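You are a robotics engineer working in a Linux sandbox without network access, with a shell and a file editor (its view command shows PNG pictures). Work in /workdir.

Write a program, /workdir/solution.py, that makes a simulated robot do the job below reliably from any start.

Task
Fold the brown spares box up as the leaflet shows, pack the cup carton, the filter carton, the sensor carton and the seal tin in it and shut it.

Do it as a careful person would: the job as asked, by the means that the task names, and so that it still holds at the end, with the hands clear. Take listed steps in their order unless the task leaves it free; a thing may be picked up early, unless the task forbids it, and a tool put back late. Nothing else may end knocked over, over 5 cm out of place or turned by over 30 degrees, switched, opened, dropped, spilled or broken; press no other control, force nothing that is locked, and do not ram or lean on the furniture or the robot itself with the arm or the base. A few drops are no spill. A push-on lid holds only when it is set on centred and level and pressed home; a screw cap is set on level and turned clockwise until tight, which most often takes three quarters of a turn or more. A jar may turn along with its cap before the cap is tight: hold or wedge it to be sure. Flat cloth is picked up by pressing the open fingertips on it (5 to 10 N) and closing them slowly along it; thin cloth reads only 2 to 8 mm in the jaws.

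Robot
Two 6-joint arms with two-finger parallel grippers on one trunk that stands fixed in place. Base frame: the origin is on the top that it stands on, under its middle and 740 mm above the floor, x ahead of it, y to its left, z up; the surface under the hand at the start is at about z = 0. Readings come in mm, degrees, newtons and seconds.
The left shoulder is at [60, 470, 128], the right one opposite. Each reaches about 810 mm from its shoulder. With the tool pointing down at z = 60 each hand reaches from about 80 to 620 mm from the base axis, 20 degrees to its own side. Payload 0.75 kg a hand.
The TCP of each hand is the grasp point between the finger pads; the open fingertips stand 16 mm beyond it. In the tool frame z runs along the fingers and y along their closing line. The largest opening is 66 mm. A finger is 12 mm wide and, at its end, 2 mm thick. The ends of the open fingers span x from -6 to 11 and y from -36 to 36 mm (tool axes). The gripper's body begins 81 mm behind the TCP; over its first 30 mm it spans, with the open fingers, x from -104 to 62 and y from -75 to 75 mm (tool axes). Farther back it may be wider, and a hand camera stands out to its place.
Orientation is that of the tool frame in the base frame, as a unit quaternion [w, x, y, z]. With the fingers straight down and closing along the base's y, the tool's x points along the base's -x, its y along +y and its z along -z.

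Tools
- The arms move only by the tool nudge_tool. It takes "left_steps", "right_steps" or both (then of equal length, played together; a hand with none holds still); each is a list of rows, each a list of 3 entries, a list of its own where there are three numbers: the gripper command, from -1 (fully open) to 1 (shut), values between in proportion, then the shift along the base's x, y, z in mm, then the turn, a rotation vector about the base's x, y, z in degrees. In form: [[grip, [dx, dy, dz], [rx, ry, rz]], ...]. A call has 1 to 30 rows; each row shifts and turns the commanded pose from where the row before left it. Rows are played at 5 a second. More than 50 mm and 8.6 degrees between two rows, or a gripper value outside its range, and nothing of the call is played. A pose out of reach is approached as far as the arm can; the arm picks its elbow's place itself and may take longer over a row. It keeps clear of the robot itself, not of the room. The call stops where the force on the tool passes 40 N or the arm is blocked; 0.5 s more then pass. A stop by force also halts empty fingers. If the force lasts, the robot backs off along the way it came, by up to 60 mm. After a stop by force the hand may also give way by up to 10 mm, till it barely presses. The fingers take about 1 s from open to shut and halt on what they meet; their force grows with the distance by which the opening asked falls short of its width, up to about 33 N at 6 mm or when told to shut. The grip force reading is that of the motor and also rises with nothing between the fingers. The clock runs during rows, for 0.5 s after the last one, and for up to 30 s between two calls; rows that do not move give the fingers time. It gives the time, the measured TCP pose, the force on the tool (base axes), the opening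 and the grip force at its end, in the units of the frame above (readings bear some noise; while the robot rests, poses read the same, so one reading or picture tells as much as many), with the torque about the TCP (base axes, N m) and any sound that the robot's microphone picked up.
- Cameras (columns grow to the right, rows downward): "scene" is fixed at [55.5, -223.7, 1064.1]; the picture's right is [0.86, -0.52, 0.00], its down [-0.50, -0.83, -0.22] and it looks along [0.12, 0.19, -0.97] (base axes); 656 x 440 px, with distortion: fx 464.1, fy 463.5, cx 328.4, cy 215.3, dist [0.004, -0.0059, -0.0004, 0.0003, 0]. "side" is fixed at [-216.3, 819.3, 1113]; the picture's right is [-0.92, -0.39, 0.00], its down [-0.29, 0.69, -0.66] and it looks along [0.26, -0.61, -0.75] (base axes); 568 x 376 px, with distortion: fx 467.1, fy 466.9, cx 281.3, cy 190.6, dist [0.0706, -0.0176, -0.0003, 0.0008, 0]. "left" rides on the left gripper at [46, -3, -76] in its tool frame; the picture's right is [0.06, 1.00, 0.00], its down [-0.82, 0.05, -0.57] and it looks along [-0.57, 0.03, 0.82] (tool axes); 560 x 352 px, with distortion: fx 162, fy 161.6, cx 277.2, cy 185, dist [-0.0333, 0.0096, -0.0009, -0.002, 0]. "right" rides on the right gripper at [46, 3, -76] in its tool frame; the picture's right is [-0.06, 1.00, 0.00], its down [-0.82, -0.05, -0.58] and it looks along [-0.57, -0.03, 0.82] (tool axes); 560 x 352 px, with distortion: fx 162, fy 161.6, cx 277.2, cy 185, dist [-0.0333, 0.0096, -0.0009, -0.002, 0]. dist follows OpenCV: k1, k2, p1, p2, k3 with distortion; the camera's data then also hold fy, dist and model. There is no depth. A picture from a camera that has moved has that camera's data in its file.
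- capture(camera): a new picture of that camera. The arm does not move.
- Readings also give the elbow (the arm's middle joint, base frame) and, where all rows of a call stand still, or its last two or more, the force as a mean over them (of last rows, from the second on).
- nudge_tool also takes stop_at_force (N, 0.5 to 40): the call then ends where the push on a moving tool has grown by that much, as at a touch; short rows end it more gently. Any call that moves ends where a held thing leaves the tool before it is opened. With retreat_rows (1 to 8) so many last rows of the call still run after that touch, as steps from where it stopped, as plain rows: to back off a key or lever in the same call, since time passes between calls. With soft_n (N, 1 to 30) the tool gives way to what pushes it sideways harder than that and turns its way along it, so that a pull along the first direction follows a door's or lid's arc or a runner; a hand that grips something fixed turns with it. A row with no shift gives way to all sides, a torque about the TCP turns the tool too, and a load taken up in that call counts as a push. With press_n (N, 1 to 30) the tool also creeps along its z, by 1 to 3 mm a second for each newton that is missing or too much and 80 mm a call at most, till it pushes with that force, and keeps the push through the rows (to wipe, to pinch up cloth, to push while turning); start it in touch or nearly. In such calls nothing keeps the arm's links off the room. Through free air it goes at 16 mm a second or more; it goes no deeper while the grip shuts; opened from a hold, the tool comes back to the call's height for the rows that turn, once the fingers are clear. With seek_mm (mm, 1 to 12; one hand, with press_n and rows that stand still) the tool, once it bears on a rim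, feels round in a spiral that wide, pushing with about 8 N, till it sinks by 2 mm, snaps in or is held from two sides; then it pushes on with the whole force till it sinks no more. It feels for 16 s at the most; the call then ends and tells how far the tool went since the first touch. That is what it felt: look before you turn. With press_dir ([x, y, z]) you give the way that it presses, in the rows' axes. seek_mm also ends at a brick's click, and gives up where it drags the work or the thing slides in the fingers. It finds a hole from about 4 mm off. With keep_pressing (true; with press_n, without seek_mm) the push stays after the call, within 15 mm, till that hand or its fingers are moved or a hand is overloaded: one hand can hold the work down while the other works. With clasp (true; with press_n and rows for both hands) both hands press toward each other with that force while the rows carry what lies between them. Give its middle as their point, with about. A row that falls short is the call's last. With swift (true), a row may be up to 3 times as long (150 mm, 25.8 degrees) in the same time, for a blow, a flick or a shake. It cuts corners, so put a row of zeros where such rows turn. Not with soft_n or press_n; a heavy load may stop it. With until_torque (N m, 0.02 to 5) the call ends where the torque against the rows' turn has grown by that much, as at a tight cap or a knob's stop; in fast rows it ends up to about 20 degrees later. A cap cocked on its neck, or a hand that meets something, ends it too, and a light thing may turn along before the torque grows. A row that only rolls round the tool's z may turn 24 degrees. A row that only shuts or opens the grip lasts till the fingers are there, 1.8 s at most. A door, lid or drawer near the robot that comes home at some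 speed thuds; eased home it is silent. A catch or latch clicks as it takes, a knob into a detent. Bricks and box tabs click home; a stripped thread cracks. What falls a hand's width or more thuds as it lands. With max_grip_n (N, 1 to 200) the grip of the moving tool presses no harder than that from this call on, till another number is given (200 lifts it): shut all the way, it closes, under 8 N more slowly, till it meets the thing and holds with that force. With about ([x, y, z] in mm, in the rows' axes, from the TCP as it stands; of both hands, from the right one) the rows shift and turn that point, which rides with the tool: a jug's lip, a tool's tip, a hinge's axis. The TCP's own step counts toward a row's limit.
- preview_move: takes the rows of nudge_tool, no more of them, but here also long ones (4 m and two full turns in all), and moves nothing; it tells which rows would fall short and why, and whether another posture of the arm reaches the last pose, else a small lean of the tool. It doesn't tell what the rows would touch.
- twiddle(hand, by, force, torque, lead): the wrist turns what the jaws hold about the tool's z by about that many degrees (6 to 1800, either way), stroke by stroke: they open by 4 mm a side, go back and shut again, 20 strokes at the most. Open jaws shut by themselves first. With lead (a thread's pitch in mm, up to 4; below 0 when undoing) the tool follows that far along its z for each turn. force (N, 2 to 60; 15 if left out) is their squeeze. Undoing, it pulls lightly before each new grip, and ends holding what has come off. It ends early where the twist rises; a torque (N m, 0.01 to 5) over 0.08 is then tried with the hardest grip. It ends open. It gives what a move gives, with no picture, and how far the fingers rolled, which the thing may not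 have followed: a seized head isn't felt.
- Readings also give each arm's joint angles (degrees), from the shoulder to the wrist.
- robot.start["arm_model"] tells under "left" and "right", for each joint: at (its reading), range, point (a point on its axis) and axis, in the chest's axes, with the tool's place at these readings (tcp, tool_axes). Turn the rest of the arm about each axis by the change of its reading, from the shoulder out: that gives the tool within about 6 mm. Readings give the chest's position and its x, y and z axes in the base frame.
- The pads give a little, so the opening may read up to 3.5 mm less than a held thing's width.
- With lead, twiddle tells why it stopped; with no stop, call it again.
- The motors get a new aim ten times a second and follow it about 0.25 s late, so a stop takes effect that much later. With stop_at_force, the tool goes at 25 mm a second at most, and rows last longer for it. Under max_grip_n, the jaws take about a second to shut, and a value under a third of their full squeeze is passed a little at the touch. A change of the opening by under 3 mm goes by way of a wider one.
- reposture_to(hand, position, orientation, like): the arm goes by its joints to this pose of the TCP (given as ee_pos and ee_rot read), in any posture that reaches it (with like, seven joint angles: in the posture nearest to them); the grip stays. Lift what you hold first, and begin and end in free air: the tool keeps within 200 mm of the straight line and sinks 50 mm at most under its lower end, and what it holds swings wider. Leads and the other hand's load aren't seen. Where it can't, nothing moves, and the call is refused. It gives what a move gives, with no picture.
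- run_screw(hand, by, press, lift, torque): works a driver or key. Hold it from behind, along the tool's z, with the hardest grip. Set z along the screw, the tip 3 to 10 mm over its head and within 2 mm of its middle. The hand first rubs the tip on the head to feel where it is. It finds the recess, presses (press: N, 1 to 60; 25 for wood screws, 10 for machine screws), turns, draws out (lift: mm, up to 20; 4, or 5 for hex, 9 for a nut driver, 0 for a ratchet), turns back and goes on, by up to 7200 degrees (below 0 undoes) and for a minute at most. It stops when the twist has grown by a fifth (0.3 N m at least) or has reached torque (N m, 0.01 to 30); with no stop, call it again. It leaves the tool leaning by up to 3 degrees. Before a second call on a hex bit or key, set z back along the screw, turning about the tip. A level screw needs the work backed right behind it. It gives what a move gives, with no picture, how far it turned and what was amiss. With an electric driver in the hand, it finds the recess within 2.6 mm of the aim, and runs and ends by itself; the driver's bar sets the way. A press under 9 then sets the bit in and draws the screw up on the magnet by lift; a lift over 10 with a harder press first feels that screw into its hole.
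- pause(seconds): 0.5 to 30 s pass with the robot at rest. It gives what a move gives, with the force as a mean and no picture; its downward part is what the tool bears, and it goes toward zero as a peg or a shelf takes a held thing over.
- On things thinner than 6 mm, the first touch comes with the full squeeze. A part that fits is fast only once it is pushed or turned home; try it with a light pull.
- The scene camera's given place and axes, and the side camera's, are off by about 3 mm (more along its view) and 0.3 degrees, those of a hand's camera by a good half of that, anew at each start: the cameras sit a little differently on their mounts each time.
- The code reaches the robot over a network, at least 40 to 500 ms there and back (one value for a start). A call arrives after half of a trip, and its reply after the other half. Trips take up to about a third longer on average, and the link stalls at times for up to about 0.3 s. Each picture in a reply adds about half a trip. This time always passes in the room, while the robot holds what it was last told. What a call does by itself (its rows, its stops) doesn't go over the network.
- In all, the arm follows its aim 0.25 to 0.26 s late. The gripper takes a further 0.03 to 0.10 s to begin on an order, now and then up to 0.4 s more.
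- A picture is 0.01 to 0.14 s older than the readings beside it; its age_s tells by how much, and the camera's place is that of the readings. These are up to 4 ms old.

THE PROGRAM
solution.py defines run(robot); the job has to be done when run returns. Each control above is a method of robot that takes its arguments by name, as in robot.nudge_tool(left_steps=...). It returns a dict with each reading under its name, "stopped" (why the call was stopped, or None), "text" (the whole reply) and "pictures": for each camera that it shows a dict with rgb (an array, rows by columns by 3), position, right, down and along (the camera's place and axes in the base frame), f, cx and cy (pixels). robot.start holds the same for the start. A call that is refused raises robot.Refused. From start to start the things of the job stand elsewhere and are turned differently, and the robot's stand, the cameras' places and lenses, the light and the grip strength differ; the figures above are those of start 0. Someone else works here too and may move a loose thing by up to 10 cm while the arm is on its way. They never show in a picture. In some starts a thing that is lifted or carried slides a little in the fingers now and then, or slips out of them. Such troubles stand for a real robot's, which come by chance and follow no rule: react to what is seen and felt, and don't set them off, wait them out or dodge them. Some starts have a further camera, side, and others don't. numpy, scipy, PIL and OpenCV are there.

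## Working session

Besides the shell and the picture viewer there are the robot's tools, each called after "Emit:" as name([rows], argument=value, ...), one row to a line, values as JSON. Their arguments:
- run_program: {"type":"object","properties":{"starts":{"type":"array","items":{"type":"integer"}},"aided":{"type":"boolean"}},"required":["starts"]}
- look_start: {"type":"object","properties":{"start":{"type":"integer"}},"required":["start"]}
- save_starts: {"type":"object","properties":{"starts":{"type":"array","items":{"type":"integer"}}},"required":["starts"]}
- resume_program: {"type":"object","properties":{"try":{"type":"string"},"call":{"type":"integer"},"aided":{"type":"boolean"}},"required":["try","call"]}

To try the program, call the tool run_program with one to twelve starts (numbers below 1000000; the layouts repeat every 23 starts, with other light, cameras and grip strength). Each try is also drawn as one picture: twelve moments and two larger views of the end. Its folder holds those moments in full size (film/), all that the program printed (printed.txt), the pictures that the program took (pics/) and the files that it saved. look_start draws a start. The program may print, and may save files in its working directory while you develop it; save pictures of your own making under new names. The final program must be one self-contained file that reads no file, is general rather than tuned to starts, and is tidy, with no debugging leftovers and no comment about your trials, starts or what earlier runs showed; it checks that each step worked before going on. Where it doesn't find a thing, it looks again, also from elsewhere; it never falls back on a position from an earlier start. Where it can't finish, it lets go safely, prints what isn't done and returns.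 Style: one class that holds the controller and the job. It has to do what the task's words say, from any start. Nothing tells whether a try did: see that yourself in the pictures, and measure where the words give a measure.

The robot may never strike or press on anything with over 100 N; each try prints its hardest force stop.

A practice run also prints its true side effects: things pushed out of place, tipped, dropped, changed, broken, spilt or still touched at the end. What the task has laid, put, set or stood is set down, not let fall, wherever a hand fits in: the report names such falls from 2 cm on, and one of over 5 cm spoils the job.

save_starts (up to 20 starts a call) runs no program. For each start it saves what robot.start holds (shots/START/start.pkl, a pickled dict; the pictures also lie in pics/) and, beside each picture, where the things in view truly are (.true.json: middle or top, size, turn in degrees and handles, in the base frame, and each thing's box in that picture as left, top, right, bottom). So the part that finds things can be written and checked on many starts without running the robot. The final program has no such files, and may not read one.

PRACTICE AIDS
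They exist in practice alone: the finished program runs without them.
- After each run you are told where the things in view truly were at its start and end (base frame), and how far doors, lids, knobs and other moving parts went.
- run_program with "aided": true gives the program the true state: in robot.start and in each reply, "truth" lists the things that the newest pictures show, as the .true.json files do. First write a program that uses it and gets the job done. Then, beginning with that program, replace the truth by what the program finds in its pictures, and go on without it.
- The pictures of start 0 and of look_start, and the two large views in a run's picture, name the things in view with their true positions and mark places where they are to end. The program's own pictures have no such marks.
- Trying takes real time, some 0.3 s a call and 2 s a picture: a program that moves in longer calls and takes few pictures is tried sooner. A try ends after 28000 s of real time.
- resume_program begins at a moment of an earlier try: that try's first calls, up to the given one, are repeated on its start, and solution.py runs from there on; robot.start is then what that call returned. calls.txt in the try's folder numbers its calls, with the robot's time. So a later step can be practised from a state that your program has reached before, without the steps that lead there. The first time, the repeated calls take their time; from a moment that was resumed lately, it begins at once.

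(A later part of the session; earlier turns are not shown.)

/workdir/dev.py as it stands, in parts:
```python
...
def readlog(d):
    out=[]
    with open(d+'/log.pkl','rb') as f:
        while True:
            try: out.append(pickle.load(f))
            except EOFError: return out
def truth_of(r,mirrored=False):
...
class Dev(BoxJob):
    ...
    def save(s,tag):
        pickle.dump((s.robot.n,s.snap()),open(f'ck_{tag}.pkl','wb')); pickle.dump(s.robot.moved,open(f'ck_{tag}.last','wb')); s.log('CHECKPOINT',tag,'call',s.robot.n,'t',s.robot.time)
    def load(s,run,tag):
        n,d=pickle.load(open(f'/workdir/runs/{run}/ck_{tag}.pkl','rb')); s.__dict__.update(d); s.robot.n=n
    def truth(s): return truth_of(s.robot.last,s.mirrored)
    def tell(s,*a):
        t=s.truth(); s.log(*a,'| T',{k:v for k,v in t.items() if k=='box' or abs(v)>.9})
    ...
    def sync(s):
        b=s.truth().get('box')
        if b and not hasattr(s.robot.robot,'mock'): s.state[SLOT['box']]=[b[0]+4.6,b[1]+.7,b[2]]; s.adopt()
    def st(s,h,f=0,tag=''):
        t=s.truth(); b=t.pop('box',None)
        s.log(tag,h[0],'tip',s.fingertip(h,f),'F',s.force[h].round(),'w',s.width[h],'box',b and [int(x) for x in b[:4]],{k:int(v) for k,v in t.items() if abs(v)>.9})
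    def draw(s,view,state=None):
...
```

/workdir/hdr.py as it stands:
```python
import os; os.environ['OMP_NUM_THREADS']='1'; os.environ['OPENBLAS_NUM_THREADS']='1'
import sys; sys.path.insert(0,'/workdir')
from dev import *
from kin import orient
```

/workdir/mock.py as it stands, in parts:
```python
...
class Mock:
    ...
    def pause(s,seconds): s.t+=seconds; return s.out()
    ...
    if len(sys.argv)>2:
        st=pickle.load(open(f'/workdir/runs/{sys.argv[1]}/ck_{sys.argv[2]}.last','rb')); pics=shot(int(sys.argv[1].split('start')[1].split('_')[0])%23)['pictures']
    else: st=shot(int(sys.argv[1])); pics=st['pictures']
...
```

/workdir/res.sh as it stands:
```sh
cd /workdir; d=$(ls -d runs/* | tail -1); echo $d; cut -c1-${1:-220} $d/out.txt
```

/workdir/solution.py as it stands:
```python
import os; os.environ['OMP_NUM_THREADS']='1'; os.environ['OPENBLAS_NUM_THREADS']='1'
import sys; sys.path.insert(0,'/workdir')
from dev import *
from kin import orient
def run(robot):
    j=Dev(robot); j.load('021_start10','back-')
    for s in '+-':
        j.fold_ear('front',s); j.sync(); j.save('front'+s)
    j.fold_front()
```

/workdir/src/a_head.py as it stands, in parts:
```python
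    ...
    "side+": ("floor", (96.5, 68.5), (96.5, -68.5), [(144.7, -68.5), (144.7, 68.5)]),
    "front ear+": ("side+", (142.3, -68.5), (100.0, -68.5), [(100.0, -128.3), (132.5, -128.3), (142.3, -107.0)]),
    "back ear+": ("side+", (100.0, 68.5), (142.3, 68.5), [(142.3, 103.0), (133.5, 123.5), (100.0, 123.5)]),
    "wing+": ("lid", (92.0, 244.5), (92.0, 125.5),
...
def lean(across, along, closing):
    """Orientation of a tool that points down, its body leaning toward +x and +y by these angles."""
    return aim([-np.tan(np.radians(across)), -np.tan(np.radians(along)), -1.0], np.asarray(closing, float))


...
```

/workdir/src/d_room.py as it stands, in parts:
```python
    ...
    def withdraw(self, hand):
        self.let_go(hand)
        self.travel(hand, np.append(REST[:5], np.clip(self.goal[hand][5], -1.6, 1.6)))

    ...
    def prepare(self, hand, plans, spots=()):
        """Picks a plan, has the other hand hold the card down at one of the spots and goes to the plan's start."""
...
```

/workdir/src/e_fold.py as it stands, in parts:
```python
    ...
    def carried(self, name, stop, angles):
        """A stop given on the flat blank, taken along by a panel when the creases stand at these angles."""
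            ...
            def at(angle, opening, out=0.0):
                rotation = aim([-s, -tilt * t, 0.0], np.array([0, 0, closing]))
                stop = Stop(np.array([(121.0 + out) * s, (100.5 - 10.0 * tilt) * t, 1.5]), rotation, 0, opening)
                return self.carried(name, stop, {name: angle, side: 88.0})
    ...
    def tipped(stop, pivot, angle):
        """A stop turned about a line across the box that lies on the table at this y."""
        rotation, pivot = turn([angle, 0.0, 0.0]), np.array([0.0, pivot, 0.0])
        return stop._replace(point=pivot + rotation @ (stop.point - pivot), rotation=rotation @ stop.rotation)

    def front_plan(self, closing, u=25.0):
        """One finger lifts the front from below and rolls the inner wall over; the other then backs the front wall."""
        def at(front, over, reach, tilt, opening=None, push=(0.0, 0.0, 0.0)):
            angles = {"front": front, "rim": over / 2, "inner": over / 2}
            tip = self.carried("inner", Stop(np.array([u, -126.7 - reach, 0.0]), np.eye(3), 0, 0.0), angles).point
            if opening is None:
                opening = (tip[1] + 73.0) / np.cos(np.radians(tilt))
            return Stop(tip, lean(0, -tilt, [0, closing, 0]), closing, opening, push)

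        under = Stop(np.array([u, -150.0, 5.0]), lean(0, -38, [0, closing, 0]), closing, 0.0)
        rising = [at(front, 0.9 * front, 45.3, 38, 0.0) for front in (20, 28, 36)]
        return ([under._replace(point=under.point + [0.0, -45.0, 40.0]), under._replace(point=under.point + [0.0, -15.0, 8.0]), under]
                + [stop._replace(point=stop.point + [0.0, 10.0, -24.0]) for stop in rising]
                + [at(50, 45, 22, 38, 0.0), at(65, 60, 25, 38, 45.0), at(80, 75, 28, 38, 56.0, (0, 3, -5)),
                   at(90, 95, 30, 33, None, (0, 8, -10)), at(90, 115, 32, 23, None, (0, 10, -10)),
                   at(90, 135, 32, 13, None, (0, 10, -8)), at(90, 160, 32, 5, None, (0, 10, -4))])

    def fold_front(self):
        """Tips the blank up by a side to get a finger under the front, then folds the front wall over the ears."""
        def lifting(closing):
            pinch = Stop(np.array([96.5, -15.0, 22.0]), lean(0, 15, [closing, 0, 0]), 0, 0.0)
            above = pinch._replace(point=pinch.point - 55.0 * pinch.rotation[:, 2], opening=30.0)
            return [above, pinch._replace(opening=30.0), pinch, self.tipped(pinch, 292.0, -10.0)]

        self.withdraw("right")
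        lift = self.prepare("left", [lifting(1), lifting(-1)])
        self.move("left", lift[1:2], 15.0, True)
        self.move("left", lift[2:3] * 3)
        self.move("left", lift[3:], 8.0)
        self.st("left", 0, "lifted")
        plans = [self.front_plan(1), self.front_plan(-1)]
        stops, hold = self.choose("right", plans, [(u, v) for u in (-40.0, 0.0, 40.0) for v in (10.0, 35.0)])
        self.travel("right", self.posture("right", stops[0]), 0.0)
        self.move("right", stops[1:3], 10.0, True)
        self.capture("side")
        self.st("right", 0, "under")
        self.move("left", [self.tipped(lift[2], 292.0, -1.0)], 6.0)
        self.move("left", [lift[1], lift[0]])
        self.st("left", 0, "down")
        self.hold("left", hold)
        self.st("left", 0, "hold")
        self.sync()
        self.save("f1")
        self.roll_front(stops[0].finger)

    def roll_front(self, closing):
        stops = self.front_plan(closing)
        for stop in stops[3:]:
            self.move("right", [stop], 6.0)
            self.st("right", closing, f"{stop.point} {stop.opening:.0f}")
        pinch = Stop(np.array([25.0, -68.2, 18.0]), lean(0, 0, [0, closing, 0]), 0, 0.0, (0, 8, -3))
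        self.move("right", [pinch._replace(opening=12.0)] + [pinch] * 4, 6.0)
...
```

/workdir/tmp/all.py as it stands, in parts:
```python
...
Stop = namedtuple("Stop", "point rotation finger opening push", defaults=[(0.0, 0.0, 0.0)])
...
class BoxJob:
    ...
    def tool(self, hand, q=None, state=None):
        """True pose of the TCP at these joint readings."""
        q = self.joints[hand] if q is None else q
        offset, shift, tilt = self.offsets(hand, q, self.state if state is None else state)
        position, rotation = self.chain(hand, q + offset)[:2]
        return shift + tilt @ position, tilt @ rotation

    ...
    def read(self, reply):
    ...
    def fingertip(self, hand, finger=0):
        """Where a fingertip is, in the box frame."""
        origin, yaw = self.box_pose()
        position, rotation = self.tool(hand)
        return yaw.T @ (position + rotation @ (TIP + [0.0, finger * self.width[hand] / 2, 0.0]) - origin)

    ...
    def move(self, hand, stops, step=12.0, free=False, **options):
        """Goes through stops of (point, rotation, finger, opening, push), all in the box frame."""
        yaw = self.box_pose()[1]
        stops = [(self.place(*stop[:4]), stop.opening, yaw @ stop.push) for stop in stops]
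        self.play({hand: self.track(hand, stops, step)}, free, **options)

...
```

```bash
cd /workdir; ./res.sh 330 | sed "s/'//g; s/front ear/fe/g; s/back ear/be/g"
```

```text
runs/022_start10
[118] hold left 22.0 (array([ 5. , 20. ,  5.5]), array([ 16.6, -38.9, -90.6]), array([ 90.2, -31.3,  29.9]))
[127] shut r tip [  94.7 -101.4   22.9] F [ -6. -11.   1.] w 2.2 box [210, 87, 0, 0] {side+: 86, fe+: -2, be+: 79, side-: 83, be-: 79}
[129] over [ 76.  -44.7  26.7] r tip [ 73.1 -46.3  24.1] F [ -8. -20.   1.] w 1.9 box [210, 88, 1, 0] {side+: 86, fe+: 135, be+: 79, side-: 83, be-: 79}
[130] held r tip [ 73.1 -46.3  24.1] F [ -8. -20.   1.] w 1.9 box [210, 88, 1, 0] {side+: 86, fe+: 136, be+: 79, side-: 83, be-: 79}
[131] off r tip [ 66.8 -71.3  79.1] F [-2. -2. -7.] w 17.9 box [210, 88, 1, 0] {side+: 85, fe+: 79, be+: 79, side-: 83, be-: 79}
[131] CHECKPOINT front+ call 131 t 298.1
[131] hold left 16.0 (array([-5. , 20. ,  6.5]), array([-18. , -54.5, -81.9]), array([-89.3, -26. ,  36.9]))
[141] shut r tip [-99.  -97.   23.8] F [-1.  2. 10.] w 1.9 box [210, 89, 1, 0] {side+: 85, fe+: 79, be+: 79, side-: 89, fe-: 1, be-: 79}
[143] over [-78.6 -47.7  26.6] r tip [-78.  -44.3  25.4] F [ -5. -24.  -5.] w 2.2 box [210, 89, 1, 0] {side+: 85, fe+: 79, be+: 79, side-: 86, fe-: 134, be-: 79}
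[144] held r tip [-78.  -44.3  25.4] F [ -5. -24.  -5.] w 2.2 box [210, 90, 2, 0] {side+: 85, fe+: 79, be+: 79, side-: 86, fe-: 135, be-: 79}
[145] off r tip [-70.7 -70.7  79.9] F [-0. -1. -8.] w 18.0 box [210, 90, 2, 0] {side+: 85, fe+: 79, be+: 79, side-: 85, fe-: 79, be-: 79}
[145] CHECKPOINT front- call 145 t 347.7
[146] hold right 26.0 None
[152] lifted l tip [98.8 -6.7 73.9] F [  9. -10.  -2.] w 1.9 box [214, 95, 2, 11] {back: 2, side+: 84, fe+: 79, be+: 79, fe-: 79, be-: 79}
[152] hold left 15.0 (array([ 0. , 35. ,  6.5]), array([-16.5, -54.9, -81.9]), array([ 88.5,  28.3, -36.9]))
[155] under r tip [  25.6 -148.8    7. ] F [-4. -9.  5.] w 0.2 box [214, 97, 2, 11] {back: 2, side+: 84, fe+: 79, be+: 79, fe-: 79}
[157] down l tip [96.4  0.4 74. ] F [-2. -0. -8.] w 30.0 box [210, 115, 1, 2] {front: 1, rim: 1, inner: 1, back: 1, side+: 85, fe+: 79, be+: 79, fe-: 78}
[160] hold l tip [-1.4 38.1  4.6] F [  7. -11.  18.] w 0.0 box [210, 116, 1, 0] {rim: 1, inner: 1, side+: 85, fe+: 79, be+: 79, side-: 84, fe-: 78, be-: 78}
[160] CHECKPOINT f1 call 160 t 388.6
[161] [  25.  -149.6   24. ] 0 r tip [  24.  -147.5   25.8] F [ 0. -1. -8.] w 0.2 box [210, 116, 1, 0] {rim: 1, inner: 1, side+: 85, fe+: 79, be+: 79, side-: 84, fe-: 78, be-: 78}
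[162] [  25.  -137.7   40. ] 0 r tip [  25.5 -136.8   41.3] F [-0. -0. -9.] w 0.2 box [210, 116, 1, 0] {rim: 1, inner: 1, side+: 85, fe+: 79, be+: 79, side-: 84, fe-: 78, be-: 78}
[163] [  25.  -122.9   52.9] 0 r tip [  25.4 -122.8   51. ] F [ -6. -10.   0.] w 0.2 box [210, 116, 1, 0] {rim: 1, inner: 1, side+: 85, fe+: 79, be+: 79, side-: 84, fe-: 78, be-: 78}
[164] [  25.  -104.3   67.1] 0 r tip [  25.6 -104.2   66. ] F [ -6. -12.  -0.] w 0.2 box [210, 116, 1, 0] {rim: 1, inner: 1, side+: 85, fe+: 79, be+: 79, side-: 84, fe-: 78, be-: 78}
[165] [ 25.  -78.3  73.5] 45 r tip [ 25.6 -76.9  73.4] F [ -5. -11.   1.] w 45.0 box [210, 117, 1, 0] {rim: 1, inner: 1, side+: 85, fe+: 79, be+: 79, side-: 84, fe-: 78, be-: 78}
[166] [ 25.  -52.1  68.4] 56 r tip [ 23.6 -53.1  62.1] F [ -4. -12.   2.] w 55.7 box [210, 117, 1, 0] {rim: 1, inner: 1, side+: 85, fe+: 79, be+: 79, side-: 84, fe-: 78, be-: 78}
[167] [ 25.  -36.5  53.4] 43 r tip [ 17.4 -35.9  43.8] F [ -5. -13.  -1.] w 44.0 box [210, 117, 1, 0] {rim: 1, inner: 1, side+: 85, fe+: 79, be+: 79, side-: 84, fe-: 78, be-: 78}
[168] [ 25.  -36.2  41.4] 40 r tip [ 16.5 -33.2  33.6] F [ -5. -15.  -0.] w 41.0 box [210, 117, 1, 0] {rim: 1, inner: 1, side+: 85, fe+: 79, be+: 79, side-: 84, fe-: 78, be-: 78}
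[169] [ 25.  -41.6  31. ] 32 r tip [ 15.7 -37.3  25.6] F [ -5. -16.   1.] w 32.4 box [210, 117, 1, 0] {rim: 1, inner: 1, side+: 85, fe+: 79, be+: 79, side-: 84, fe-: 78, be-: 78}
[170] [ 25.  -52.5  21.6] 21 r tip [ 16.1 -45.5  20.8] F [ -4. -19.  -0.] w 20.1 box [210, 117, 1, 0] {rim: 1, inner: 1, side+: 85, fe+: 79, be+: 79, side-: 84, fe-: 78, be-: 78}
[171] pinched [] r tip [ 16.9 -61.7  16.9] F [ -5. -18.  -1.] w 0.0 box [210, 117, 1, 0] {rim: 1, inner: 1, side+: 85, fe+: 79, be+: 79, side-: 84, fe-: 78, be-: 78}
[173] open [] r tip [ 24.  -70.8  16.3] F [ 4. 14. -3.] w 21.9 box [210, 117, 1, 0] {rim: 1, inner: 1, side+: 83, fe+: 76, be+: 79, side-: 84, fe-: 78, be-: 78}
[173] CHECKPOINT f2 call 173 t 413.3
```

```bash
cd /workdir; python3 - <<'E'
s=open('src/e_fold.py').read()
a=s.index("    def fold_front(self)")
s=s[:a]+'''    def fold_front(self):
        """Tips the blank up by a side to get a finger under the front, then folds the front wall over the ears."""
        def lifting(closing):
            pinch = Stop(np.array([96.5, 5.0, 22.0]), lean(0, 30, [closing, 0, 0]), 0, 0.0)
            above = pinch._replace(point=pinch.point - 55.0 * pinch.rotation[:, 2], opening=30.0)
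            return [above, pinch._replace(opening=30.0), pinch, self.tipped(pinch, 292.0, -9.0)]

        self.withdraw("right")
        lift = self.prepare("left", [lifting(1), lifting(-1)])
        self.move("left", lift[1:2], 15.0, True)
        self.move("left", lift[2:3] * 3)
        self.move("left", lift[3:], 8.0)
        self.st("left", 0, "lifted")
        stops = self.prepare("right", [self.front_plan(1), self.front_plan(-1)])
        self.move("right", stops[1:3], 10.0, True)
        self.st("right", 0, "under")
        self.move("left", [lift[2], lift[2]._replace(push=(0.0, 0.0, -18.0))], 6.0)
        self.st("left", 0, "down")
        self.save("f1")
        self.roll_front(stops[0].finger)

    def roll_front(self, closing):
        stops = self.front_plan(closing)
        for stop in stops[3:]:
            self.move("right", [stop], 6.0)
            self.st("right", closing, f"{stop.point} {stop.opening:.0f}")
        pinch = Stop(np.array([50.0, -68.2, 18.0]), lean(0, 0, [0, closing, 0]), 0, 0.0, (0, 8, -3))
        self.move("right", [pinch._replace(opening=12.0)] + [pinch] * 4, 6.0)
        self.st("right", 0, f"pinched {self.heard}")
        self.robot.pause(seconds=4)
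        self.move("right", [pinch._replace(opening=22.0, push=(0, 0, 0))] * 3)
        self.st("right", 0, f"open {self.heard}")
        self.save("f2")
'''
s=s.replace("def front_plan(self, closing, u=25.0)","def front_plan(self, closing, u=50.0)")
open('src/e_fold.py','w').write(s)
s=open('dev.py').read()
s=s.replace("""{k:int(v) for k,v in t.items() if abs(v)>.9})""","""ch)""").replace("""        t=s.truth(); b=t.pop('box',None)
""","""        t=s.truth(); b=t.pop('box',None); o=s.__dict__.setdefault('_told',{})
        ch=' '.join(f"{k.replace('front ear','fe').replace('back ear','be')}={v:.0f}" for k,v in t.items() if abs(v-o.get(k,0))>1.4); o.update({k:v for k,v in t.items() if abs(v-o.get(k,0))>1.4})
""")
open('dev.py','w').write(s)
E
cat hdr.py - > solution.py <<'E'
def run(robot):
    j=Dev(robot); j.load('022_start10','front-')
    j.fold_front()
E
python3 mock.py 022_start10 front-; grep -E "CLOSE|hold " tmp/mock/out.txt
```

```text
mock ok, calls 23 time 51
[146] hold right 26.0 None
[150] CLOSE left {'side+': (2, [21, 3, -28])}
[152] hold left 8.0 None
[154] CLOSE left {'side+': (2, [21, 3, -28])}
[162] CLOSE arms 1
[163] CLOSE arms -1
[164] CLOSE arms 1
[165] CLOSE arms 1
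[167] CLOSE arms 1
```

```bash
cd /workdir; sed -i 's/np.array(\[96.5, 5.0, 22.0\]), lean(0, 30,/np.array([96.5, 18.0, 22.0]), lean(0, 30,/' src/e_fold.py; python3 mock.py 022_start10 front-; grep -E "CLOSE|hold " tmp/mock/out.txt; cat solution.py
```

```text
mock ok, calls 23 time 52
[146] hold right 26.0 None
[150] CLOSE left {'side+': (2, [21, 3, -28])}
[152] hold left 21.0 None
[154] CLOSE left {'side+': (2, [21, 3, -28])}
import os; os.environ['OMP_NUM_THREADS']='1'; os.environ['OPENBLAS_NUM_THREADS']='1'
import sys; sys.path.insert(0,'/workdir')
from dev import *
from kin import orient
def run(robot):
    j=Dev(robot); j.load('022_start10','front-')
    j.fold_front()
```

Emit:
resume_program(try="022_start10", call=145, aided=true)

```text
start 10: the program ran to its end; ended at 405 s after 23 calls; force stops 0; side effects: sb box inner is still touched; sb box right side is still touched; picture: runs/023_start10/film.png
truly, at the start (base frame, mm): brown spares box middle [216.0, 93.0, 2.0], turned 1.0 degrees; cup carton middle [227.0, -287.0, 15.0], turned 140.0 degrees; brown spares box inside top [215.0, 95.0, 3.0], turned 1.0 degrees; filter carton middle [164.0, -227.0, 14.0], turned 131.0 degrees; sensor carton middle [286.0, -226.0, 14.0], turned 133.0 degrees; seal tin middle [224.0, -164.0, 14.0], turned 136.0 degrees; leaflet middle [492.0, 107.0, 133.0], turned -85.0 degrees; brown spares box right front ear middle [338.0, -2.0, 2.0], turned to -0.0 degrees (shut 90.0, open 0.0); brown spares box right side middle [336.0, 96.0, 2.0], turned to 0.0 degrees (shut 90.0, open 0.0); brown spares box front wall middle [218.0, -3.0, 2.0], turned to -0.0 degrees (shut 90.0, open 0.0); brown spares box wall top middle [218.0, -30.0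, 2.0], turned to -0.0 degrees (shut 90.0, open 0.0); brown spares box inner wall middle [219.0, -57.0, 2.0], turned to 0.0 degrees (shut 90.0, open 0.0); brown spares box right back ear middle [334.0, 191.0, 2.0], turned to 0.0 degrees (shut 90.0, open 0.0); brown spares box back wall middle [213.0, 189.0, 2.0], turned to -0.0 degrees (shut 90.0, open 0.0); brown spares box left front ear middle [97.0, -7.0, 2.0], turned to -0.0 degrees (shut 90.0, open 0.0); brown spares box right lid wing middle [322.0, 285.0, 2.0], turned to 0.0 degrees (shut 90.0, open 0.0)
truly, at the end (base frame, mm): brown spares box middle [206.0, 92.0, 2.0], turned 1.0 degrees; cup carton middle [227.0, -287.0, 15.0], turned 140.0 degrees; brown spares box inside top [206.0, 94.0, 3.0], turned 1.0 degrees; filter carton middle [164.0, -227.0, 14.0], turned 131.0 degrees; sensor carton middle [286.0, -226.0, 14.0], turned 133.0 degrees; seal tin middle [224.0, -164.0, 14.0], turned 136.0 degrees; brown spares box right front ear middle [274.0, 25.0, 25.0], turned to 89.5 degrees (shut 90.0, open 0.0); brown spares box right side middle [302.0, 94.0, 26.0], turned to 90.1 degrees (shut 90.0, open 0.0); brown spares box wall top middle [207.0, 23.0, 49.0], turned to 96.4 degrees (shut 90.0, open 0.0); brown spares box front wall middle [207.0, 20.0, 26.0], turned to 88.7 degrees (shut 90.0, open 0.0); brown spares box inner wall middle [207.0, 36.0, 27.0], turned to 62.6 degrees (shut 90.0, open 0.0); brown spares box right back ear middle [274.0, 167.0, 25.0], turned to 79.8 degrees (shut 90.0, open 0.0); brown spares box left front ear middle [140.0, 23.0, 26.0], turned to 89.5 degrees (shut 90.0, open 0.0); brown spares box back wall middle [204.0, 188.0, 2.0], turned to 0.1 degrees (shut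 90.0, open 0.0); brown spares box left side middle [109.0, 91.0, 26.0], turned to 90.2 degrees (shut 90.0, open 0.0); brown spares box right lid wing middle [313.0, 283.0, 2.0], turned to 0.0 degrees (shut 90.0, open 0.0)
truly, parts that move: brown spares box right front ear turns from 90 (shut) to 0 (open) degrees: -0 at the start, -8.5 to 136.4 on the way, 89.5 at the end; brown spares box right side turns from 90 (shut) to 0 (open) degrees: 0 at the start, 0 to 90.2 on the way, 90.1 at the end; brown spares box front wall turns from 90 (shut) to 0 (open) degrees: -0 at the start, -0 to 91 on the way, 88.7 at the end; brown spares box wall top turns from 90 (shut) to 0 (open) degrees: -0 at the start, -0 to 97.5 on the way, 96.4 at the end; brown spares box inner wall turns from 90 (shut) to 0 (open) degrees: 0 at the start, 0 to 62.6 on the way, 62.6 at the end; brown spares box right back ear turns from 90 (shut) to 0 (open) degrees: 0 at the start, 0 to 79.9 on the way, 79.8 at the end; brown spares box back wall turns from 90 (shut) to 0 (open) degrees: -0 at the start, -0 to 2.2 on the way, 0.1 at the end; brown spares box left front ear turns from 90 (shut) to 0 (open) degrees: -0 at the start, -6.8 to 135.7 on the way, 89.5 at the end
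```

```bash
cd /workdir; ./res.sh 250
```

```text
runs/023_start10
[146] hold right 26.0 None
[150] CLOSE left {'side+': (2, [21, 3, -28])}
[152] lifted l tip [95.7 25.1 63.9] F [ 8. -9. -3.] w 1.9 box [211, 95, 1, 10] back=2 side+=85 fe+=80 be+=80 fe-=79 be-=79
[152] hold left 25.0 None
[154] under r tip [  51.  -148.7    6.5] F [-6. -9.  4.] w 0.0 box [210, 97, 2, 10] 
[154] CLOSE left {'side+': (2, [21, 3, -28])}
[155] down l tip [95.8 20.1 21.7] F [ 5. -3. 18.] w 2.2 box [210, 96, 0, 0] front=17 rim=9 inner=8 back=0 side+=89
[155] CHECKPOINT f1 call 155 t 379.1
[156] [  50.  -149.6   24. ] 0 r tip [  50.7 -149.5   24.6] F [  0.  -1. -10.] w 0.0 box [208, 99, -2, 0] front=20
[157] [  50.  -137.7   40. ] 0 r tip [  51.8 -139.7   40.2] F [ -1.  -4. -10.] w 0.0 box [208, 99, -2, 0] front=27 rim=12 inner=10 fe+=81
[158] [  50.  -122.9   52.9] 0 r tip [  52.3 -124.5   52.4] F [ -6. -14.   1.] w 0.0 box [208, 99, -2, 0] front=38 fe+=84
[159] [  50.  -104.3   67.1] 0 r tip [  52.7 -106.2   65.7] F [ -6. -12.  -1.] w 0.0 box [208, 99, -2, 0] front=54 rim=9 inner=8 fe+=87 fe-=82
[160] [ 50.  -78.3  73.5] 45 r tip [ 52.4 -79.3  74.2] F [ -5. -14.   4.] w 44.6 box [208, 99, -2, 0] front=77 rim=6 inner=5 fe+=89 fe-=87
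[161] [ 50.  -52.1  68.4] 56 r tip [ 51.1 -54.7  67.6] F [ -5. -19.   7.] w 54.9 box [208, 99, -2, 0] front=91 rim=24 inner=10 fe+=100 fe-=94
[162] [ 50.  -36.5  53.4] 43 r tip [ 49.4 -32.9  53.8] F [ -2. -12.   5.] w 44.5 box [208, 99, -2, 0] rim=68 inner=23 fe+=90 side-=86 fe-=97
[163] [ 50.  -36.2  41.4] 40 r tip [ 43.9 -29.7  41.3] F [ -3. -14.   3.] w 40.4 box [208, 99, -2, 0] front=88 rim=93 inner=20 side-=90 fe-=91
[164] [ 50.  -41.6  31. ] 32 r tip [ 43.3 -33.5  33.5] F [ -4. -18.   4.] w 32.5 box [208, 99, -2, 0] rim=98 inner=31
[165] [ 50.  -52.5  21.6] 21 r tip [ 43.4 -42.9  28.1] F [ -7. -20.   5.] w 21.6 box [208, 99, -2, 0] inner=54 fe-=90
[166] pinched [] r tip [ 43.5 -55.5  26.5] F [ -4. -11.   2.] w 18.0 box [208, 99, -2, 0] inner=61
[168] open [] r tip [ 44.6 -62.2  24.5] F [ 6. 28. -2.] w 24.4 box [206, 93, 1, 0] 
[168] CHECKPOINT f2 call 168 t 404.8
```

```bash
cd /workdir; python3 - <<'E'
s=open('src/e_fold.py').read()
a=s.index("                + [at(50, 45, 22"); b=s.index("    def fold_front(self)")
s=s[:a]+'''                + [at(50, 22, 24, 38, 0.0), at(65, 25, 31, 38, 20.0), at(78, 35, 36, 38, 50.0), at(86, 65, 35, 38, 62.0, (0, 2, -3)),
                   at(90, 95, 35, 31, None, (0, 5, -6)), at(90, 115, 34, 22, None, (0, 7, -6)),
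                   at(90, 135, 34, 13, None, (0, 8, -4)), at(90, 150, 33, 7, None, (0, 8, -2)), at(90, 165, 32, 0, None, (0, 8, 0))])

'''+s[b:]
a=s.index("    def roll_front(self")
s=s[:a]+'''    def roll_front(self, closing):
        stops = self.front_plan(closing)
        for stop in stops[3:]:
            self.move("right", [stop], 6.0)
            self.st("right", closing, f"{stop.point} {stop.opening:.0f}")
            self.sync()
        self.save("f2")
        pinch = Stop(np.array([50.0, -68.2, 19.0]), lean(0, 0, [0, closing, 0]), 0, 0.0, (0, 4, 0))
        self.move("right", [pinch._replace(opening=12.0)] + [pinch] * 4, 6.0)
        self.st("right", 0, f"pinched {self.heard}")
        self.robot.pause(seconds=4)
        self.st("right", 0, f"pinched {self.heard}")
        self.save("f3")
        for tilt in (8, -8, 0):
            self.move("right", [pinch._replace(rotation=lean(0, tilt, [0, closing, 0]))], 4.0)
            self.st("right", 0, f"tilt {tilt} {self.heard}")
        self.move("right", [pinch._replace(opening=22.0, push=(0, 0, 0))] * 3)
        self.st("right", 0, f"open {self.heard}")
        self.save("f4")
'''
open('src/e_fold.py','w').write(s)
E
cat hdr.py - > solution.py <<'E'
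def run(robot):
    j=Dev(robot); j.load('023_start10','f1'); j.sync()
    j.roll_front(1 if j.tool('right')[1][1,1]>0 else -1)
E
python3 mock.py 023_start10 f1; grep -E "CLOSE|hold " tmp/mock/out.txt
```

```text
mock ok, calls 18 time 30
[169] CLOSE arms -9
[170] CLOSE arms -4
```

Emit:
resume_program(try="023_start10", call=155, aided=true)

```text
start 10: the program ran to its end; ended at 413 s after 18 calls; force stops 0; side effects: sb box inner is still touched; sb box right side is still touched; picture: runs/024_start10/film.png
truly, at the start (base frame, mm): brown spares box middle [216.0, 93.0, 2.0], turned 1.0 degrees; cup carton middle [227.0, -287.0, 15.0], turned 140.0 degrees; brown spares box inside top [215.0, 95.0, 3.0], turned 1.0 degrees; filter carton middle [164.0, -227.0, 14.0], turned 131.0 degrees; sensor carton middle [286.0, -226.0, 14.0], turned 133.0 degrees; seal tin middle [224.0, -164.0, 14.0], turned 136.0 degrees; leaflet middle [492.0, 107.0, 133.0], turned -85.0 degrees; brown spares box right front ear middle [338.0, -2.0, 2.0], turned to -0.0 degrees (shut 90.0, open 0.0); brown spares box right side middle [336.0, 96.0, 2.0], turned to 0.0 degrees (shut 90.0, open 0.0); brown spares box front wall middle [218.0, -3.0, 2.0], turned to -0.0 degrees (shut 90.0, open 0.0); brown spares box wall top middle [218.0, -30.0, 2.0], turned to -0.0 degrees (shut 90.0, open 0.0); brown spares box inner wall middle [219.0, -57.0, 2.0], turned to 0.0 degrees (shut 90.0, open 0.0); brown spares box right back ear middle [334.0, 191.0, 2.0], turned to 0.0 degrees (shut 90.0, open 0.0); brown spares box back wall middle [213.0, 189.0, 2.0], turned to -0.0 degrees (shut 90.0, open 0.0); brown spares box left front ear middle [97.0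, -7.0, 2.0], turned to -0.0 degrees (shut 90.0, open 0.0); brown spares box right lid wing middle [322.0, 285.0, 2.0], turned to 0.0 degrees (shut 90.0, open 0.0)
truly, at the end (base frame, mm): brown spares box middle [207.0, 92.0, 2.0], turned 2.0 degrees; cup carton middle [227.0, -287.0, 15.0], turned 140.0 degrees; brown spares box inside top [207.0, 93.0, 3.0], turned 2.0 degrees; filter carton middle [164.0, -227.0, 14.0], turned 131.0 degrees; sensor carton middle [286.0, -226.0, 14.0], turned 133.0 degrees; seal tin middle [224.0, -164.0, 14.0], turned 136.0 degrees; brown spares box right front ear middle [277.0, 25.0, 26.0], turned to 89.5 degrees (shut 90.0, open 0.0); brown spares box right side middle [304.0, 95.0, 26.0], turned to 89.7 degrees (shut 90.0, open 0.0); brown spares box wall top middle [209.0, 23.0, 49.0], turned to 94.6 degrees (shut 90.0, open 0.0); brown spares box front wall middle [209.0, 20.0, 26.0], turned to 88.7 degrees (shut 90.0, open 0.0); brown spares box inner wall middle [209.0, 35.0, 27.0], turned to 65.3 degrees (shut 90.0, open 0.0); brown spares box right back ear middle [275.0, 167.0, 26.0], turned to 79.8 degrees (shut 90.0, open 0.0); brown spares box left front ear middle [142.0, 21.0, 26.0], turned to 89.5 degrees (shut 90.0, open 0.0); brown spares box back wall middle [204.0, 187.0, 2.0], turned to 0.1 degrees (shut 90.0, open 0.0); brown spares box left side middle [110.0, 89.0, 26.0], turned to 89.7 degrees (shut 90.0, open 0.0); brown spares box right lid wing middle [311.0, 284.0, 2.0], turned to 0.2 degrees (shut 90.0, open 0.0)
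truly, parts that move: brown spares box right front ear turns from 90 (shut) to 0 (open) degrees: -0 at the start, -0 to 90.5 on the way, 89.5 at the end; brown spares box right side turns from 90 (shut) to 0 (open) degrees: 0 at the start, 0 to 90.1 on the way, 89.7 at the end; brown spares box front wall turns from 90 (shut) to 0 (open) degrees: -0 at the start, -0 to 90.6 on the way, 88.7 at the end; brown spares box wall top turns from 90 (shut) to 0 (open) degrees: -0 at the start, -0 to 98 on the way, 94.6 at the end; brown spares box inner wall turns from 90 (shut) to 0 (open) degrees: 0 at the start, 0 to 65.6 on the way, 65.3 at the end; brown spares box right back ear turns from 90 (shut) to 0 (open) degrees: 0 at the start, 0 to 79.8 on the way, 79.8 at the end; brown spares box back wall turns from 90 (shut) to 0 (open) degrees: -0 at the start, -0 to 2.2 on the way, 0.1 at the end; brown spares box left front ear turns from 90 (shut) to 0 (open) degrees: -0 at the start, -0 to 97.7 on the way, 89.5 at the end
```

```bash
cd /workdir; ./res.sh 250
```

```text
runs/024_start10
[156] [  50.  -149.6   24. ] 0 r tip [  50.9 -149.6   24.7] F [  0.  -1. -11.] w 0.0 box [208, 99, -2, 0] front=20
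[157] [  50.  -137.7   40. ] 0 r tip [  51.8 -139.8   40.2] F [-0. -3. -9.] w 0.0 box [208, 99, -2, 0] front=27 rim=12 inner=10 fe+=81
[158] [  50.  -122.9   52.9] 0 r tip [  52.4 -124.7   52.5] F [ -6. -14.   1.] w 0.0 box [208, 99, -2, 0] front=38 fe+=84
[159] [  50.  -114.8   66.9] 0 r tip [  52.2 -116.4   66.7] F [  0.  -2. -10.] w 0.0 box [208, 99, -2, 0] front=49 rim=8 inner=7 fe+=86 fe-=81
[160] [ 50.  -94.9  83. ] 20 r tip [ 51.4 -96.8  80.7] F [ -7. -14.  -1.] w 19.3 box [208, 99, -2, 0] front=64 fe+=88 fe-=84
[161] [ 50.  -68.3  89.3] 50 r tip [ 51.2 -68.8  88.5] F [ -5. -14.   2.] w 50.3 box [208, 99, -2, 0] front=83 fe+=89 fe-=88
[162] [ 50.  -41.8  74.1] 62 r tip [ 51.7 -41.   76.1] F [ -3. -14.   6.] w 62.1 box [208, 99, -2, 0] front=91 rim=33 inner=13 fe-=94
[163] [ 50.  -31.6  53. ] 48 r tip [ 51.8 -30.1  55.2] F [ -3. -15.   4.] w 48.4 box [208, 99, -2, 0] rim=73 fe-=98
[164] [ 50.  -34.4  40.6] 42 r tip [ 47.9 -28.9  43.7] F [ -4. -13.   3.] w 42.3 box [208, 99, -2, 0] front=89 rim=96 inner=10 side-=90 fe-=91
[165] [ 50.  -40.2  29.6] 34 r tip [ 47.3 -35.1  36.4] F [ -5. -25.   7.] w 30.7 box [208, 99, -2, 0] rim=98 inner=28 fe-=90
[166] [ 50.  -47.2  23.9] 26 r tip [ 42.9 -38.1  30.6] F [ -6. -17.   2.] w 27.1 box [208, 99, -2, 0] inner=42
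[167] [ 50.  -55.1  20.4] 18 r tip [ 42.9 -45.3  26.6] F [ -6. -22.   3.] w 19.5 box [208, 99, -2, 0] inner=60
[167] CHECKPOINT f2 call 167 t 398.3
[168] pinched [] r tip [ 43.3 -58.6  26.7] F [ 8. 30. -2.] w 18.1 box [206, 94, 0, 0] inner=62
[169] pinched [] r tip [ 43.3 -58.6  26.7] F [ 8. 30. -2.] w 18.1 box [206, 93, 1, 0] rim=96 inner=64
[169] CHECKPOINT f3 call 169 t 405.1
[169] CLOSE arms -9
[170] tilt 8 [] r tip [ 46.  -60.   27.4] F [ -7. -23.  -1.] w 18.7 box [207, 92, 2, 0] 
[170] CLOSE arms -4
[171] tilt -8 [] r tip [ 46.  -60.3  29.6] F [ 8. 25. -0.] w 15.8 box [207, 92, 2, 0] inner=66
[172] tilt 0 [] r tip [ 45.9 -60.3  30.1] F [ -6. -18.   7.] w 15.8 box [207, 92, 2, 0] 
[173] open [] r tip [ 45.5 -62.3  24.1] F [ 4. 20. 12.] w 24.3 box [207, 92, 2, 0] 
[173] CHECKPOINT f4 call 173 t 412.4
```

```bash
cd /workdir
python3 - <<'E'
s=open('src/e_fold.py').read()
a=s.index("        def at(front, over, reach"); b=s.index("    def fold_front(self)")
s=s[:a]+'''        def at(front, over, reach, tilt, opening=None, push=(0.0, 0.0, 0.0), gap=0.0):
            inner = max(min(over / 2, 12.0), over - 96.0)
            angles = {"front": front, "rim": over - inner, "inner": inner}
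            tip = self.carried("inner", Stop(np.array([u, -126.7 - reach, 0.0]), np.eye(3), 0, 0.0), angles).point
            if opening is None:
                opening = (tip[1] + 73.0 + gap) / np.cos(np.radians(tilt))
            return Stop(tip, lean(0, -tilt, [0, closing, 0]), closing, opening, push)

        under = Stop(np.array([u, -150.0, 5.0]), lean(0, -38, [0, closing, 0]), closing, 0.0)
        rising = [at(front, 22, 45.3, 38, 0.0) for front in (22, 32, 42)]
        return ([under._replace(point=under.point + [0.0, -45.0, 40.0]), under._replace(point=under.point + [0.0, -15.0, 8.0]), under]
                + [stop._replace(point=stop.point + [0.0, 10.0, -24.0]) for stop in rising]
                + [at(55, 16, 24, 38, 0.0), at(70, 16, 31, 38, 20.0), at(84, 18, 36, 38, 50.0), at(89, 50, 37, 38, 64.0, (0, 2, -2)),
                   at(90, 85, 37, 36, None, (0, 3, -6)), at(90, 108, 37, 24, None, (0, 3, -8)),
                   at(89, 125, 37, 14, None, (0, -5, -9), 8.0), at(89, 142, 37, 6, None, (0, -9, -7), 9.0),
                   at(89, 157, 37, 0, None, (0, -11, -3), 9.0)])

'''+s[b:]
a=s.index("        self.save(\"f2\")")
s=s[:a]+'''        self.save("f2")
        z = self.fingertip("right", closing)[2]
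        pinch = Stop(np.array([50.0, -68.2, z]), lean(0, 0, [0, closing, 0]), 0, 0.0)
        for w in (26.0, 20.0, 15.0, 10.0, 0.0):
            self.move("right", [pinch._replace(opening=w, point=pinch.point + [0, max(w, 10) / 2 - 4.8, 0])] * 2, 6.0)
            self.st("right", 0, f"pinched {w} {self.heard}")
        self.robot.pause(seconds=4)
        self.st("right", 0, f"pinched {self.heard}")
        self.save("f3")
        if not self.heard:
            for up in (6, 12, 18):
                self.move("right", [pinch._replace(push=(0, 0, up))] * 3, 4.0)
                self.st("right", 0, f"up {up} {self.heard}")
        self.move("right", [pinch._replace(opening=22.0, push=(0, 0, 0))] * 3)
        self.st("right", 0, f"open {self.heard}")
        self.save("f4")
'''
open('src/e_fold.py','w').write(s)
E
python3 mock.py 023_start10 f1; grep -E "CLOSE|hold " tmp/mock/out.txt
```

```text
mock ok, calls 22 time 35
[167] CLOSE arms 4
```

Emit:
resume_program(try="023_start10", call=155, aided=true)

```text
start 10: the program ran to its end; ended at 420 s after 22 calls; force stops 0; side effects: sb box inner is still touched; sb box right side is still touched; picture: runs/025_start10/film.png
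truly, at the start (base frame, mm): brown spares box middle [216.0, 93.0, 2.0], turned 1.0 degrees; cup carton middle [227.0, -287.0, 15.0], turned 140.0 degrees; brown spares box inside top [215.0, 95.0, 3.0], turned 1.0 degrees; filter carton middle [164.0, -227.0, 14.0], turned 131.0 degrees; sensor carton middle [286.0, -226.0, 14.0], turned 133.0 degrees; seal tin middle [224.0, -164.0, 14.0], turned 136.0 degrees; leaflet middle [492.0, 107.0, 133.0], turned -85.0 degrees; brown spares box right front ear middle [338.0, -2.0, 2.0], turned to -0.0 degrees (shut 90.0, open 0.0); brown spares box right side middle [336.0, 96.0, 2.0], turned to 0.0 degrees (shut 90.0, open 0.0); brown spares box front wall middle [218.0, -3.0, 2.0], turned to -0.0 degrees (shut 90.0, open 0.0); brown spares box wall top middle [218.0, -30.0, 2.0], turned to -0.0 degrees (shut 90.0, open 0.0); brown spares box inner wall middle [219.0, -57.0, 2.0], turned to 0.0 degrees (shut 90.0, open 0.0); brown spares box right back ear middle [334.0, 191.0, 2.0], turned to 0.0 degrees (shut 90.0, open 0.0); brown spares box back wall middle [213.0, 189.0, 2.0], turned to -0.0 degrees (shut 90.0, open 0.0); brown spares box left front ear middle [97.0, -7.0, 2.0], turned to -0.0 degrees (shut 90.0, open 0.0); brown spares box right lid wing middle [322.0, 285.0, 2.0], turned to 0.0 degrees (shut 90.0, open 0.0)
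truly, at the end (base frame, mm): brown spares box middle [206.0, 91.0, 2.0], turned 2.0 degrees; cup carton middle [227.0, -287.0, 15.0], turned 140.0 degrees; brown spares box inside top [206.0, 93.0, 3.0], turned 2.0 degrees; filter carton middle [164.0, -227.0, 14.0], turned 131.0 degrees; sensor carton middle [286.0, -226.0, 14.0], turned 133.0 degrees; seal tin middle [224.0, -164.0, 14.0], turned 136.0 degrees; brown spares box right front ear middle [276.0, 25.0, 26.0], turned to 89.5 degrees (shut 90.0, open 0.0); brown spares box right side middle [303.0, 95.0, 26.0], turned to 89.5 degrees (shut 90.0, open 0.0); brown spares box front wall middle [209.0, 19.0, 26.0], turned to 89.0 degrees (shut 90.0, open 0.0); brown spares box inner wall middle [209.0, 30.0, 28.0], turned to 96.3 degrees (shut 90.0, open 0.0); brown spares box right back ear middle [274.0, 167.0, 26.0], turned to 79.7 degrees (shut 90.0, open 0.0); brown spares box wall top middle [209.0, 22.0, 51.0], turned to 74.4 degrees (shut 90.0, open 0.0); brown spares box left front ear middle [141.0, 20.0, 26.0], turned to 89.5 degrees (shut 90.0, open 0.0); brown spares box back wall middle [203.0, 187.0, 2.0], turned to 0.1 degrees (shut 90.0, open 0.0); brown spares box left side middle [109.0, 88.0, 26.0], turned to 89.0 degrees (shut 90.0, open 0.0); brown spares box right lid wing middle [309.0, 284.0, 2.0], turned to 0.9 degrees (shut 90.0, open 0.0)
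truly, parts that move: brown spares box right front ear turns from 90 (shut) to 0 (open) degrees: -0 at the start, -0 to 90.4 on the way, 89.5 at the end; brown spares box right side turns from 90 (shut) to 0 (open) degrees: 0 at the start, 0 to 91.8 on the way, 89.5 at the end; brown spares box front wall turns from 90 (shut) to 0 (open) degrees: -0 at the start, -0 to 90.6 on the way, 89 at the end; brown spares box wall top turns from 90 (shut) to 0 (open) degrees: -0 at the start, -0 to 97.8 on the way, 74.4 at the end; brown spares box inner wall turns from 90 (shut) to 0 (open) degrees: 0 at the start, 0 to 110.5 on the way, 96.3 at the end; brown spares box right back ear turns from 90 (shut) to 0 (open) degrees: 0 at the start, 0 to 79.8 on the way, 79.7 at the end; brown spares box back wall turns from 90 (shut) to 0 (open) degrees: -0 at the start, -0 to 2 on the way, 0.1 at the end; brown spares box left front ear turns from 90 (shut) to 0 (open) degrees: -0 at the start, -0 to 97.9 on the way, 89.5 at the end
```

```bash
cd /workdir; ./res.sh 250
```

```text
runs/025_start10
[156] [  50.  -145.7   29.7] 0 r tip [  52.5 -146.6   28.6] F [  1.  -2. -12.] w 0.0 box [209, 98, -1, 0] front=22
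[157] [  50.  -135.4   43.5] 0 r tip [  52.7 -137.    42.6] F [  0.  -1. -10.] w 0.0 box [209, 98, -1, 0] front=31 fe+=83
[158] [  50.  -122.8   55.4] 0 r tip [  53.3 -123.8   55.1] F [ -6. -14.   1.] w 0.0 box [209, 98, -1, 0] front=42 fe+=85
[159] [  50.  -111.6   69.4] 0 r tip [  51.8 -113.2   67.1] F [-1. -4. -9.] w 0.0 box [209, 98, -1, 0] front=51 fe-=81
[160] [ 50.  -93.1  84.4] 20 r tip [ 51.3 -94.4  81.5] F [ -6. -12.  -1.] w 19.5 box [209, 98, -1, 0] front=66 rim=7 inner=6 fe+=88 fe-=84
[161] [ 50.  -70.2  92. ] 50 r tip [ 51.3 -70.1  90.9] F [ -5. -14.   0.] w 49.9 box [208, 98, -1, 0] front=83 fe-=88
[162] [ 50.  -41.4  80.7] 64 r tip [ 51.6 -41.8  81.1] F [ -4. -16.   4.] w 63.6 box [208, 98, -1, 0] front=91 rim=27 inner=13 fe+=90 fe-=94
[163] [ 50.  -28.4  56.7] 55 r tip [ 52.3 -27.1  57.1] F [ -4. -13.   5.] w 55.7 box [208, 98, -1, 0] rim=71 side-=86 fe-=98
[164] [ 50.  -29.2  39.3] 48 r tip [ 47.  -25.6  38.1] F [ -6. -11.   5.] w 48.7 box [208, 98, -1, 0] rim=98 inner=16 side-=90 fe-=91
[165] [ 50.  -34.2  30. ] 48 r tip [ 46.8 -36.9  22.9] F [ -7. -12.   3.] w 48.8 box [208, 98, -1, 0] front=89 inner=48 fe-=90
[166] [ 50.  -41.2  21.6] 41 r tip [ 48.6 -42.8  17.5] F [ -8. -10.   5.] w 42.8 box [208, 98, -1, 0] inner=61
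[167] [ 50.  -49.3  16.2] 33 r tip [ 49.9 -47.2  17. ] F [-7. -6.  4.] w 35.9 box [207, 91, 2, 0] 
[167] CHECKPOINT f2 call 167 t 398.5
[167] CLOSE arms 4
[168] pinched 26.0 [] r tip [ 49.8 -58.   18.6] F [-2. -4.  4.] w 27.7 box [207, 90, 2, 0] inner=57
[169] pinched 20.0 [] r tip [ 49.  -59.   18.6] F [ 9. 28. -3.] w 21.9 box [207, 91, 2, 0] inner=62
[170] pinched 15.0 [] r tip [ 48.6 -59.5  18.8] F [10. 31. -4.] w 20.1 box [206, 90, 2, 0] rim=92 inner=69
[171] pinched 10.0 [] r tip [ 48.  -61.1  19.4] F [ 9. 28. -6.] w 17.5 box [206, 90, 2, 0] rim=84 inner=80
[172] pinched 0.0 [] r tip [ 48.  -61.3  19.6] F [ 6. 21. -6.] w 17.3 box [206, 90, 2, 0] inner=82
[173] pinched [] r tip [ 48.  -61.3  19.6] F [ 6. 21. -6.] w 17.3 box [205, 90, 2, 1] rim=80 inner=88
[173] CHECKPOINT f3 call 173 t 411.0
[174] up 6 [] r tip [ 49.3 -63.5  24.1] F [ -6. -12. -12.] w 10.8 box [206, 91, 2, 4] rim=70 inner=105 side+=92
[175] up 12 [] r tip [ 50.3 -63.7  24.4] F [ 2. 10. -9.] w 9.5 box [206, 91, 2, 5] inner=108 back=2
[176] up 18 [] r tip [ 51.3 -63.6  25. ] F [  2.   8. -13.] w 8.6 box [207, 91, 2, 5] inner=110
[177] open [] r tip [ 49.6 -65.5  16. ] F [-4. -7.  2.] w 23.7 box [206, 91, 2, 0] rim=74 inner=96 back=0 side+=90
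[177] CHECKPOINT f4 call 177 t 419.8
```

```bash
cd /workdir; python3 - <<'E'
from dev import *
L=readlog('runs/025_start10')
for i,(n,k,r,s) in enumerate(L):
    if i>=11:
        t=truth_of(r); f,m,n_=t['front'],t['rim'],t['inner']
        a=np.radians([f,f+m,f+m+n_]); d=np.stack([-np.cos(a),np.sin(a)],1)
        c=A([-71.5,1.5])+48.5*d[0]+6.7*d[1]; tip=c+48.6*d[2]
        print(155+i,f,m,n_,round(f+m+n_,1),'crease',c.round(2),'tab',tip.round(2),r['right_grip_width'],r['right_grasp_force'],[l for l in r['text'].split('\n') if ':' not in l])
E
```

```text
166 88.8 97.6 60.8 247.2 crease [-65.9  49.2] tab [-47.    4.4] 42.8 3.2 []
167 88.7 97.1 61.7 247.5 crease [-65.9  49.3] tab [-47.3   4.4] 35.9 5.9 []
168 88.5 96.5 56.8 241.8 crease [-66.1  49.4] tab [-43.1   6.6] 27.7 0.8 []
169 88.7 96.8 62.0 247.5 crease [-65.9  49.4] tab [-47.3   4.4] 21.9 3.8 []
170 88.7 92.1 68.7 249.5 crease [-65.9  49.9] tab [-48.9   4.4] 20.1 13.1 []
171 88.6 84.5 80.1 253.2 crease [-66.   50.8] tab [-52.    4.3] 17.5 16.4 []
172 88.6 83.6 81.6 253.8 crease [-66.   50.9] tab [-52.5   4.2] 17.3 15.7 []
173 88.7 79.5 87.9 256.1 crease [-66.   51.4] tab [-54.4   4.2] 15.9 12.5 []
174 89.5 69.9 105.2 264.6 crease [-65.7  52.4] tab [-61.1   4. ] 10.8 17.2 []
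175 89.8 69.6 108.3 267.7 crease [-65.4  52.4] tab [-63.5   3.8] 9.5 13.6 []
176 90.0 69.5 110.5 270.0 crease [-65.2  52.4] tab [-65.2   3.8] 8.6 19.9 []
177 89.0 74.4 96.3 259.7 crease [-65.9  51.9] tab [-57.2   4.1] 23.7 3.6 []
```

```bash
cd /workdir; python3 - <<'E'
s=open('dev.py').read()
s=s.replace("""    def load(s,run,tag):
""","""    def load(s,run,tag):
        if isinstance(tag,int):
            e=entry(run,tag); s.__dict__.update(e[3]); s.robot.n=tag; s.robot.first=tag; s.read(e[2]); s.note(); return
""").replace("s.__dict__.update(d); s.robot.n=n","s.__dict__.update(d); s.robot.n=n; s.note()\n    def note(s): open('first.txt','w').write(str(s.robot.n))")
s+='''
def entry(run,call):
    d='/workdir/runs/'+run; first=int(open(d+'/first.txt').read()) if os.path.exists(d+'/first.txt') else 0
    return readlog(d)[call-first]
'''
open('dev.py','w').write(s)
s=open('mock.py').read()
s=s.replace("st=pickle.load(open(f'/workdir/runs/{sys.argv[1]}/ck_{sys.argv[2]}.last','rb'));","st=entry(sys.argv[1],int(sys.argv[2]))[2] if sys.argv[2].isdigit() else pickle.load(open(f'/workdir/runs/{sys.argv[1]}/ck_{sys.argv[2]}.last','rb'));")
open('mock.py','w').write(s)
E
echo 155 > runs/025_start10/first.txt
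cat hdr.py - > solution.py <<'E'
def run(robot):
    j=Dev(robot); j.load('025_start10',176)
    c=1 if j.tool('right')[1][1,1]>0 else -1
    pinch=Stop(A([50.,-66,17.]),lean(0,0,[0,c,0]),0,0.)
    def say(t): j.st('right',0,f'{t} {j.heard} gf {j.robot.last["right_grasp_force"]}')
    j.move('right',[pinch]*3,4); say('level')
    j.move('right',[pinch._replace(push=(0,0,-10))]*3,4); say('down')
    for t in (-6,-12,0,6,12,0):
        if j.heard: break
        j.move('right',[pinch._replace(rotation=lean(0,t,[0,c,0]),push=(0,0,-5))]*2,4); say(f'tilt {t}')
    for g in (20,14,10,6):
        if j.heard: break
        j.move('right',[pinch]*5,4,max_grip_n=g); say(f'grip {g}')
    j.move('right',[pinch._replace(opening=22.)]*3,4,max_grip_n=200); say('open')
    j.save('a')
E
python3 mock.py 025_start10 176; grep -E "CLOSE|hold " tmp/mock/out.txt
```

```text
mock ok, calls 13 time 24
[181] CLOSE arms -6
[182] CLOSE arms -19
[183] CLOSE arms -15
```

```bash
cd /workdir; sed -i 's/(-6,-12,0,6,12,0)/(-8,-16,0,6,0)/' solution.py
```

```text
(no output)
```

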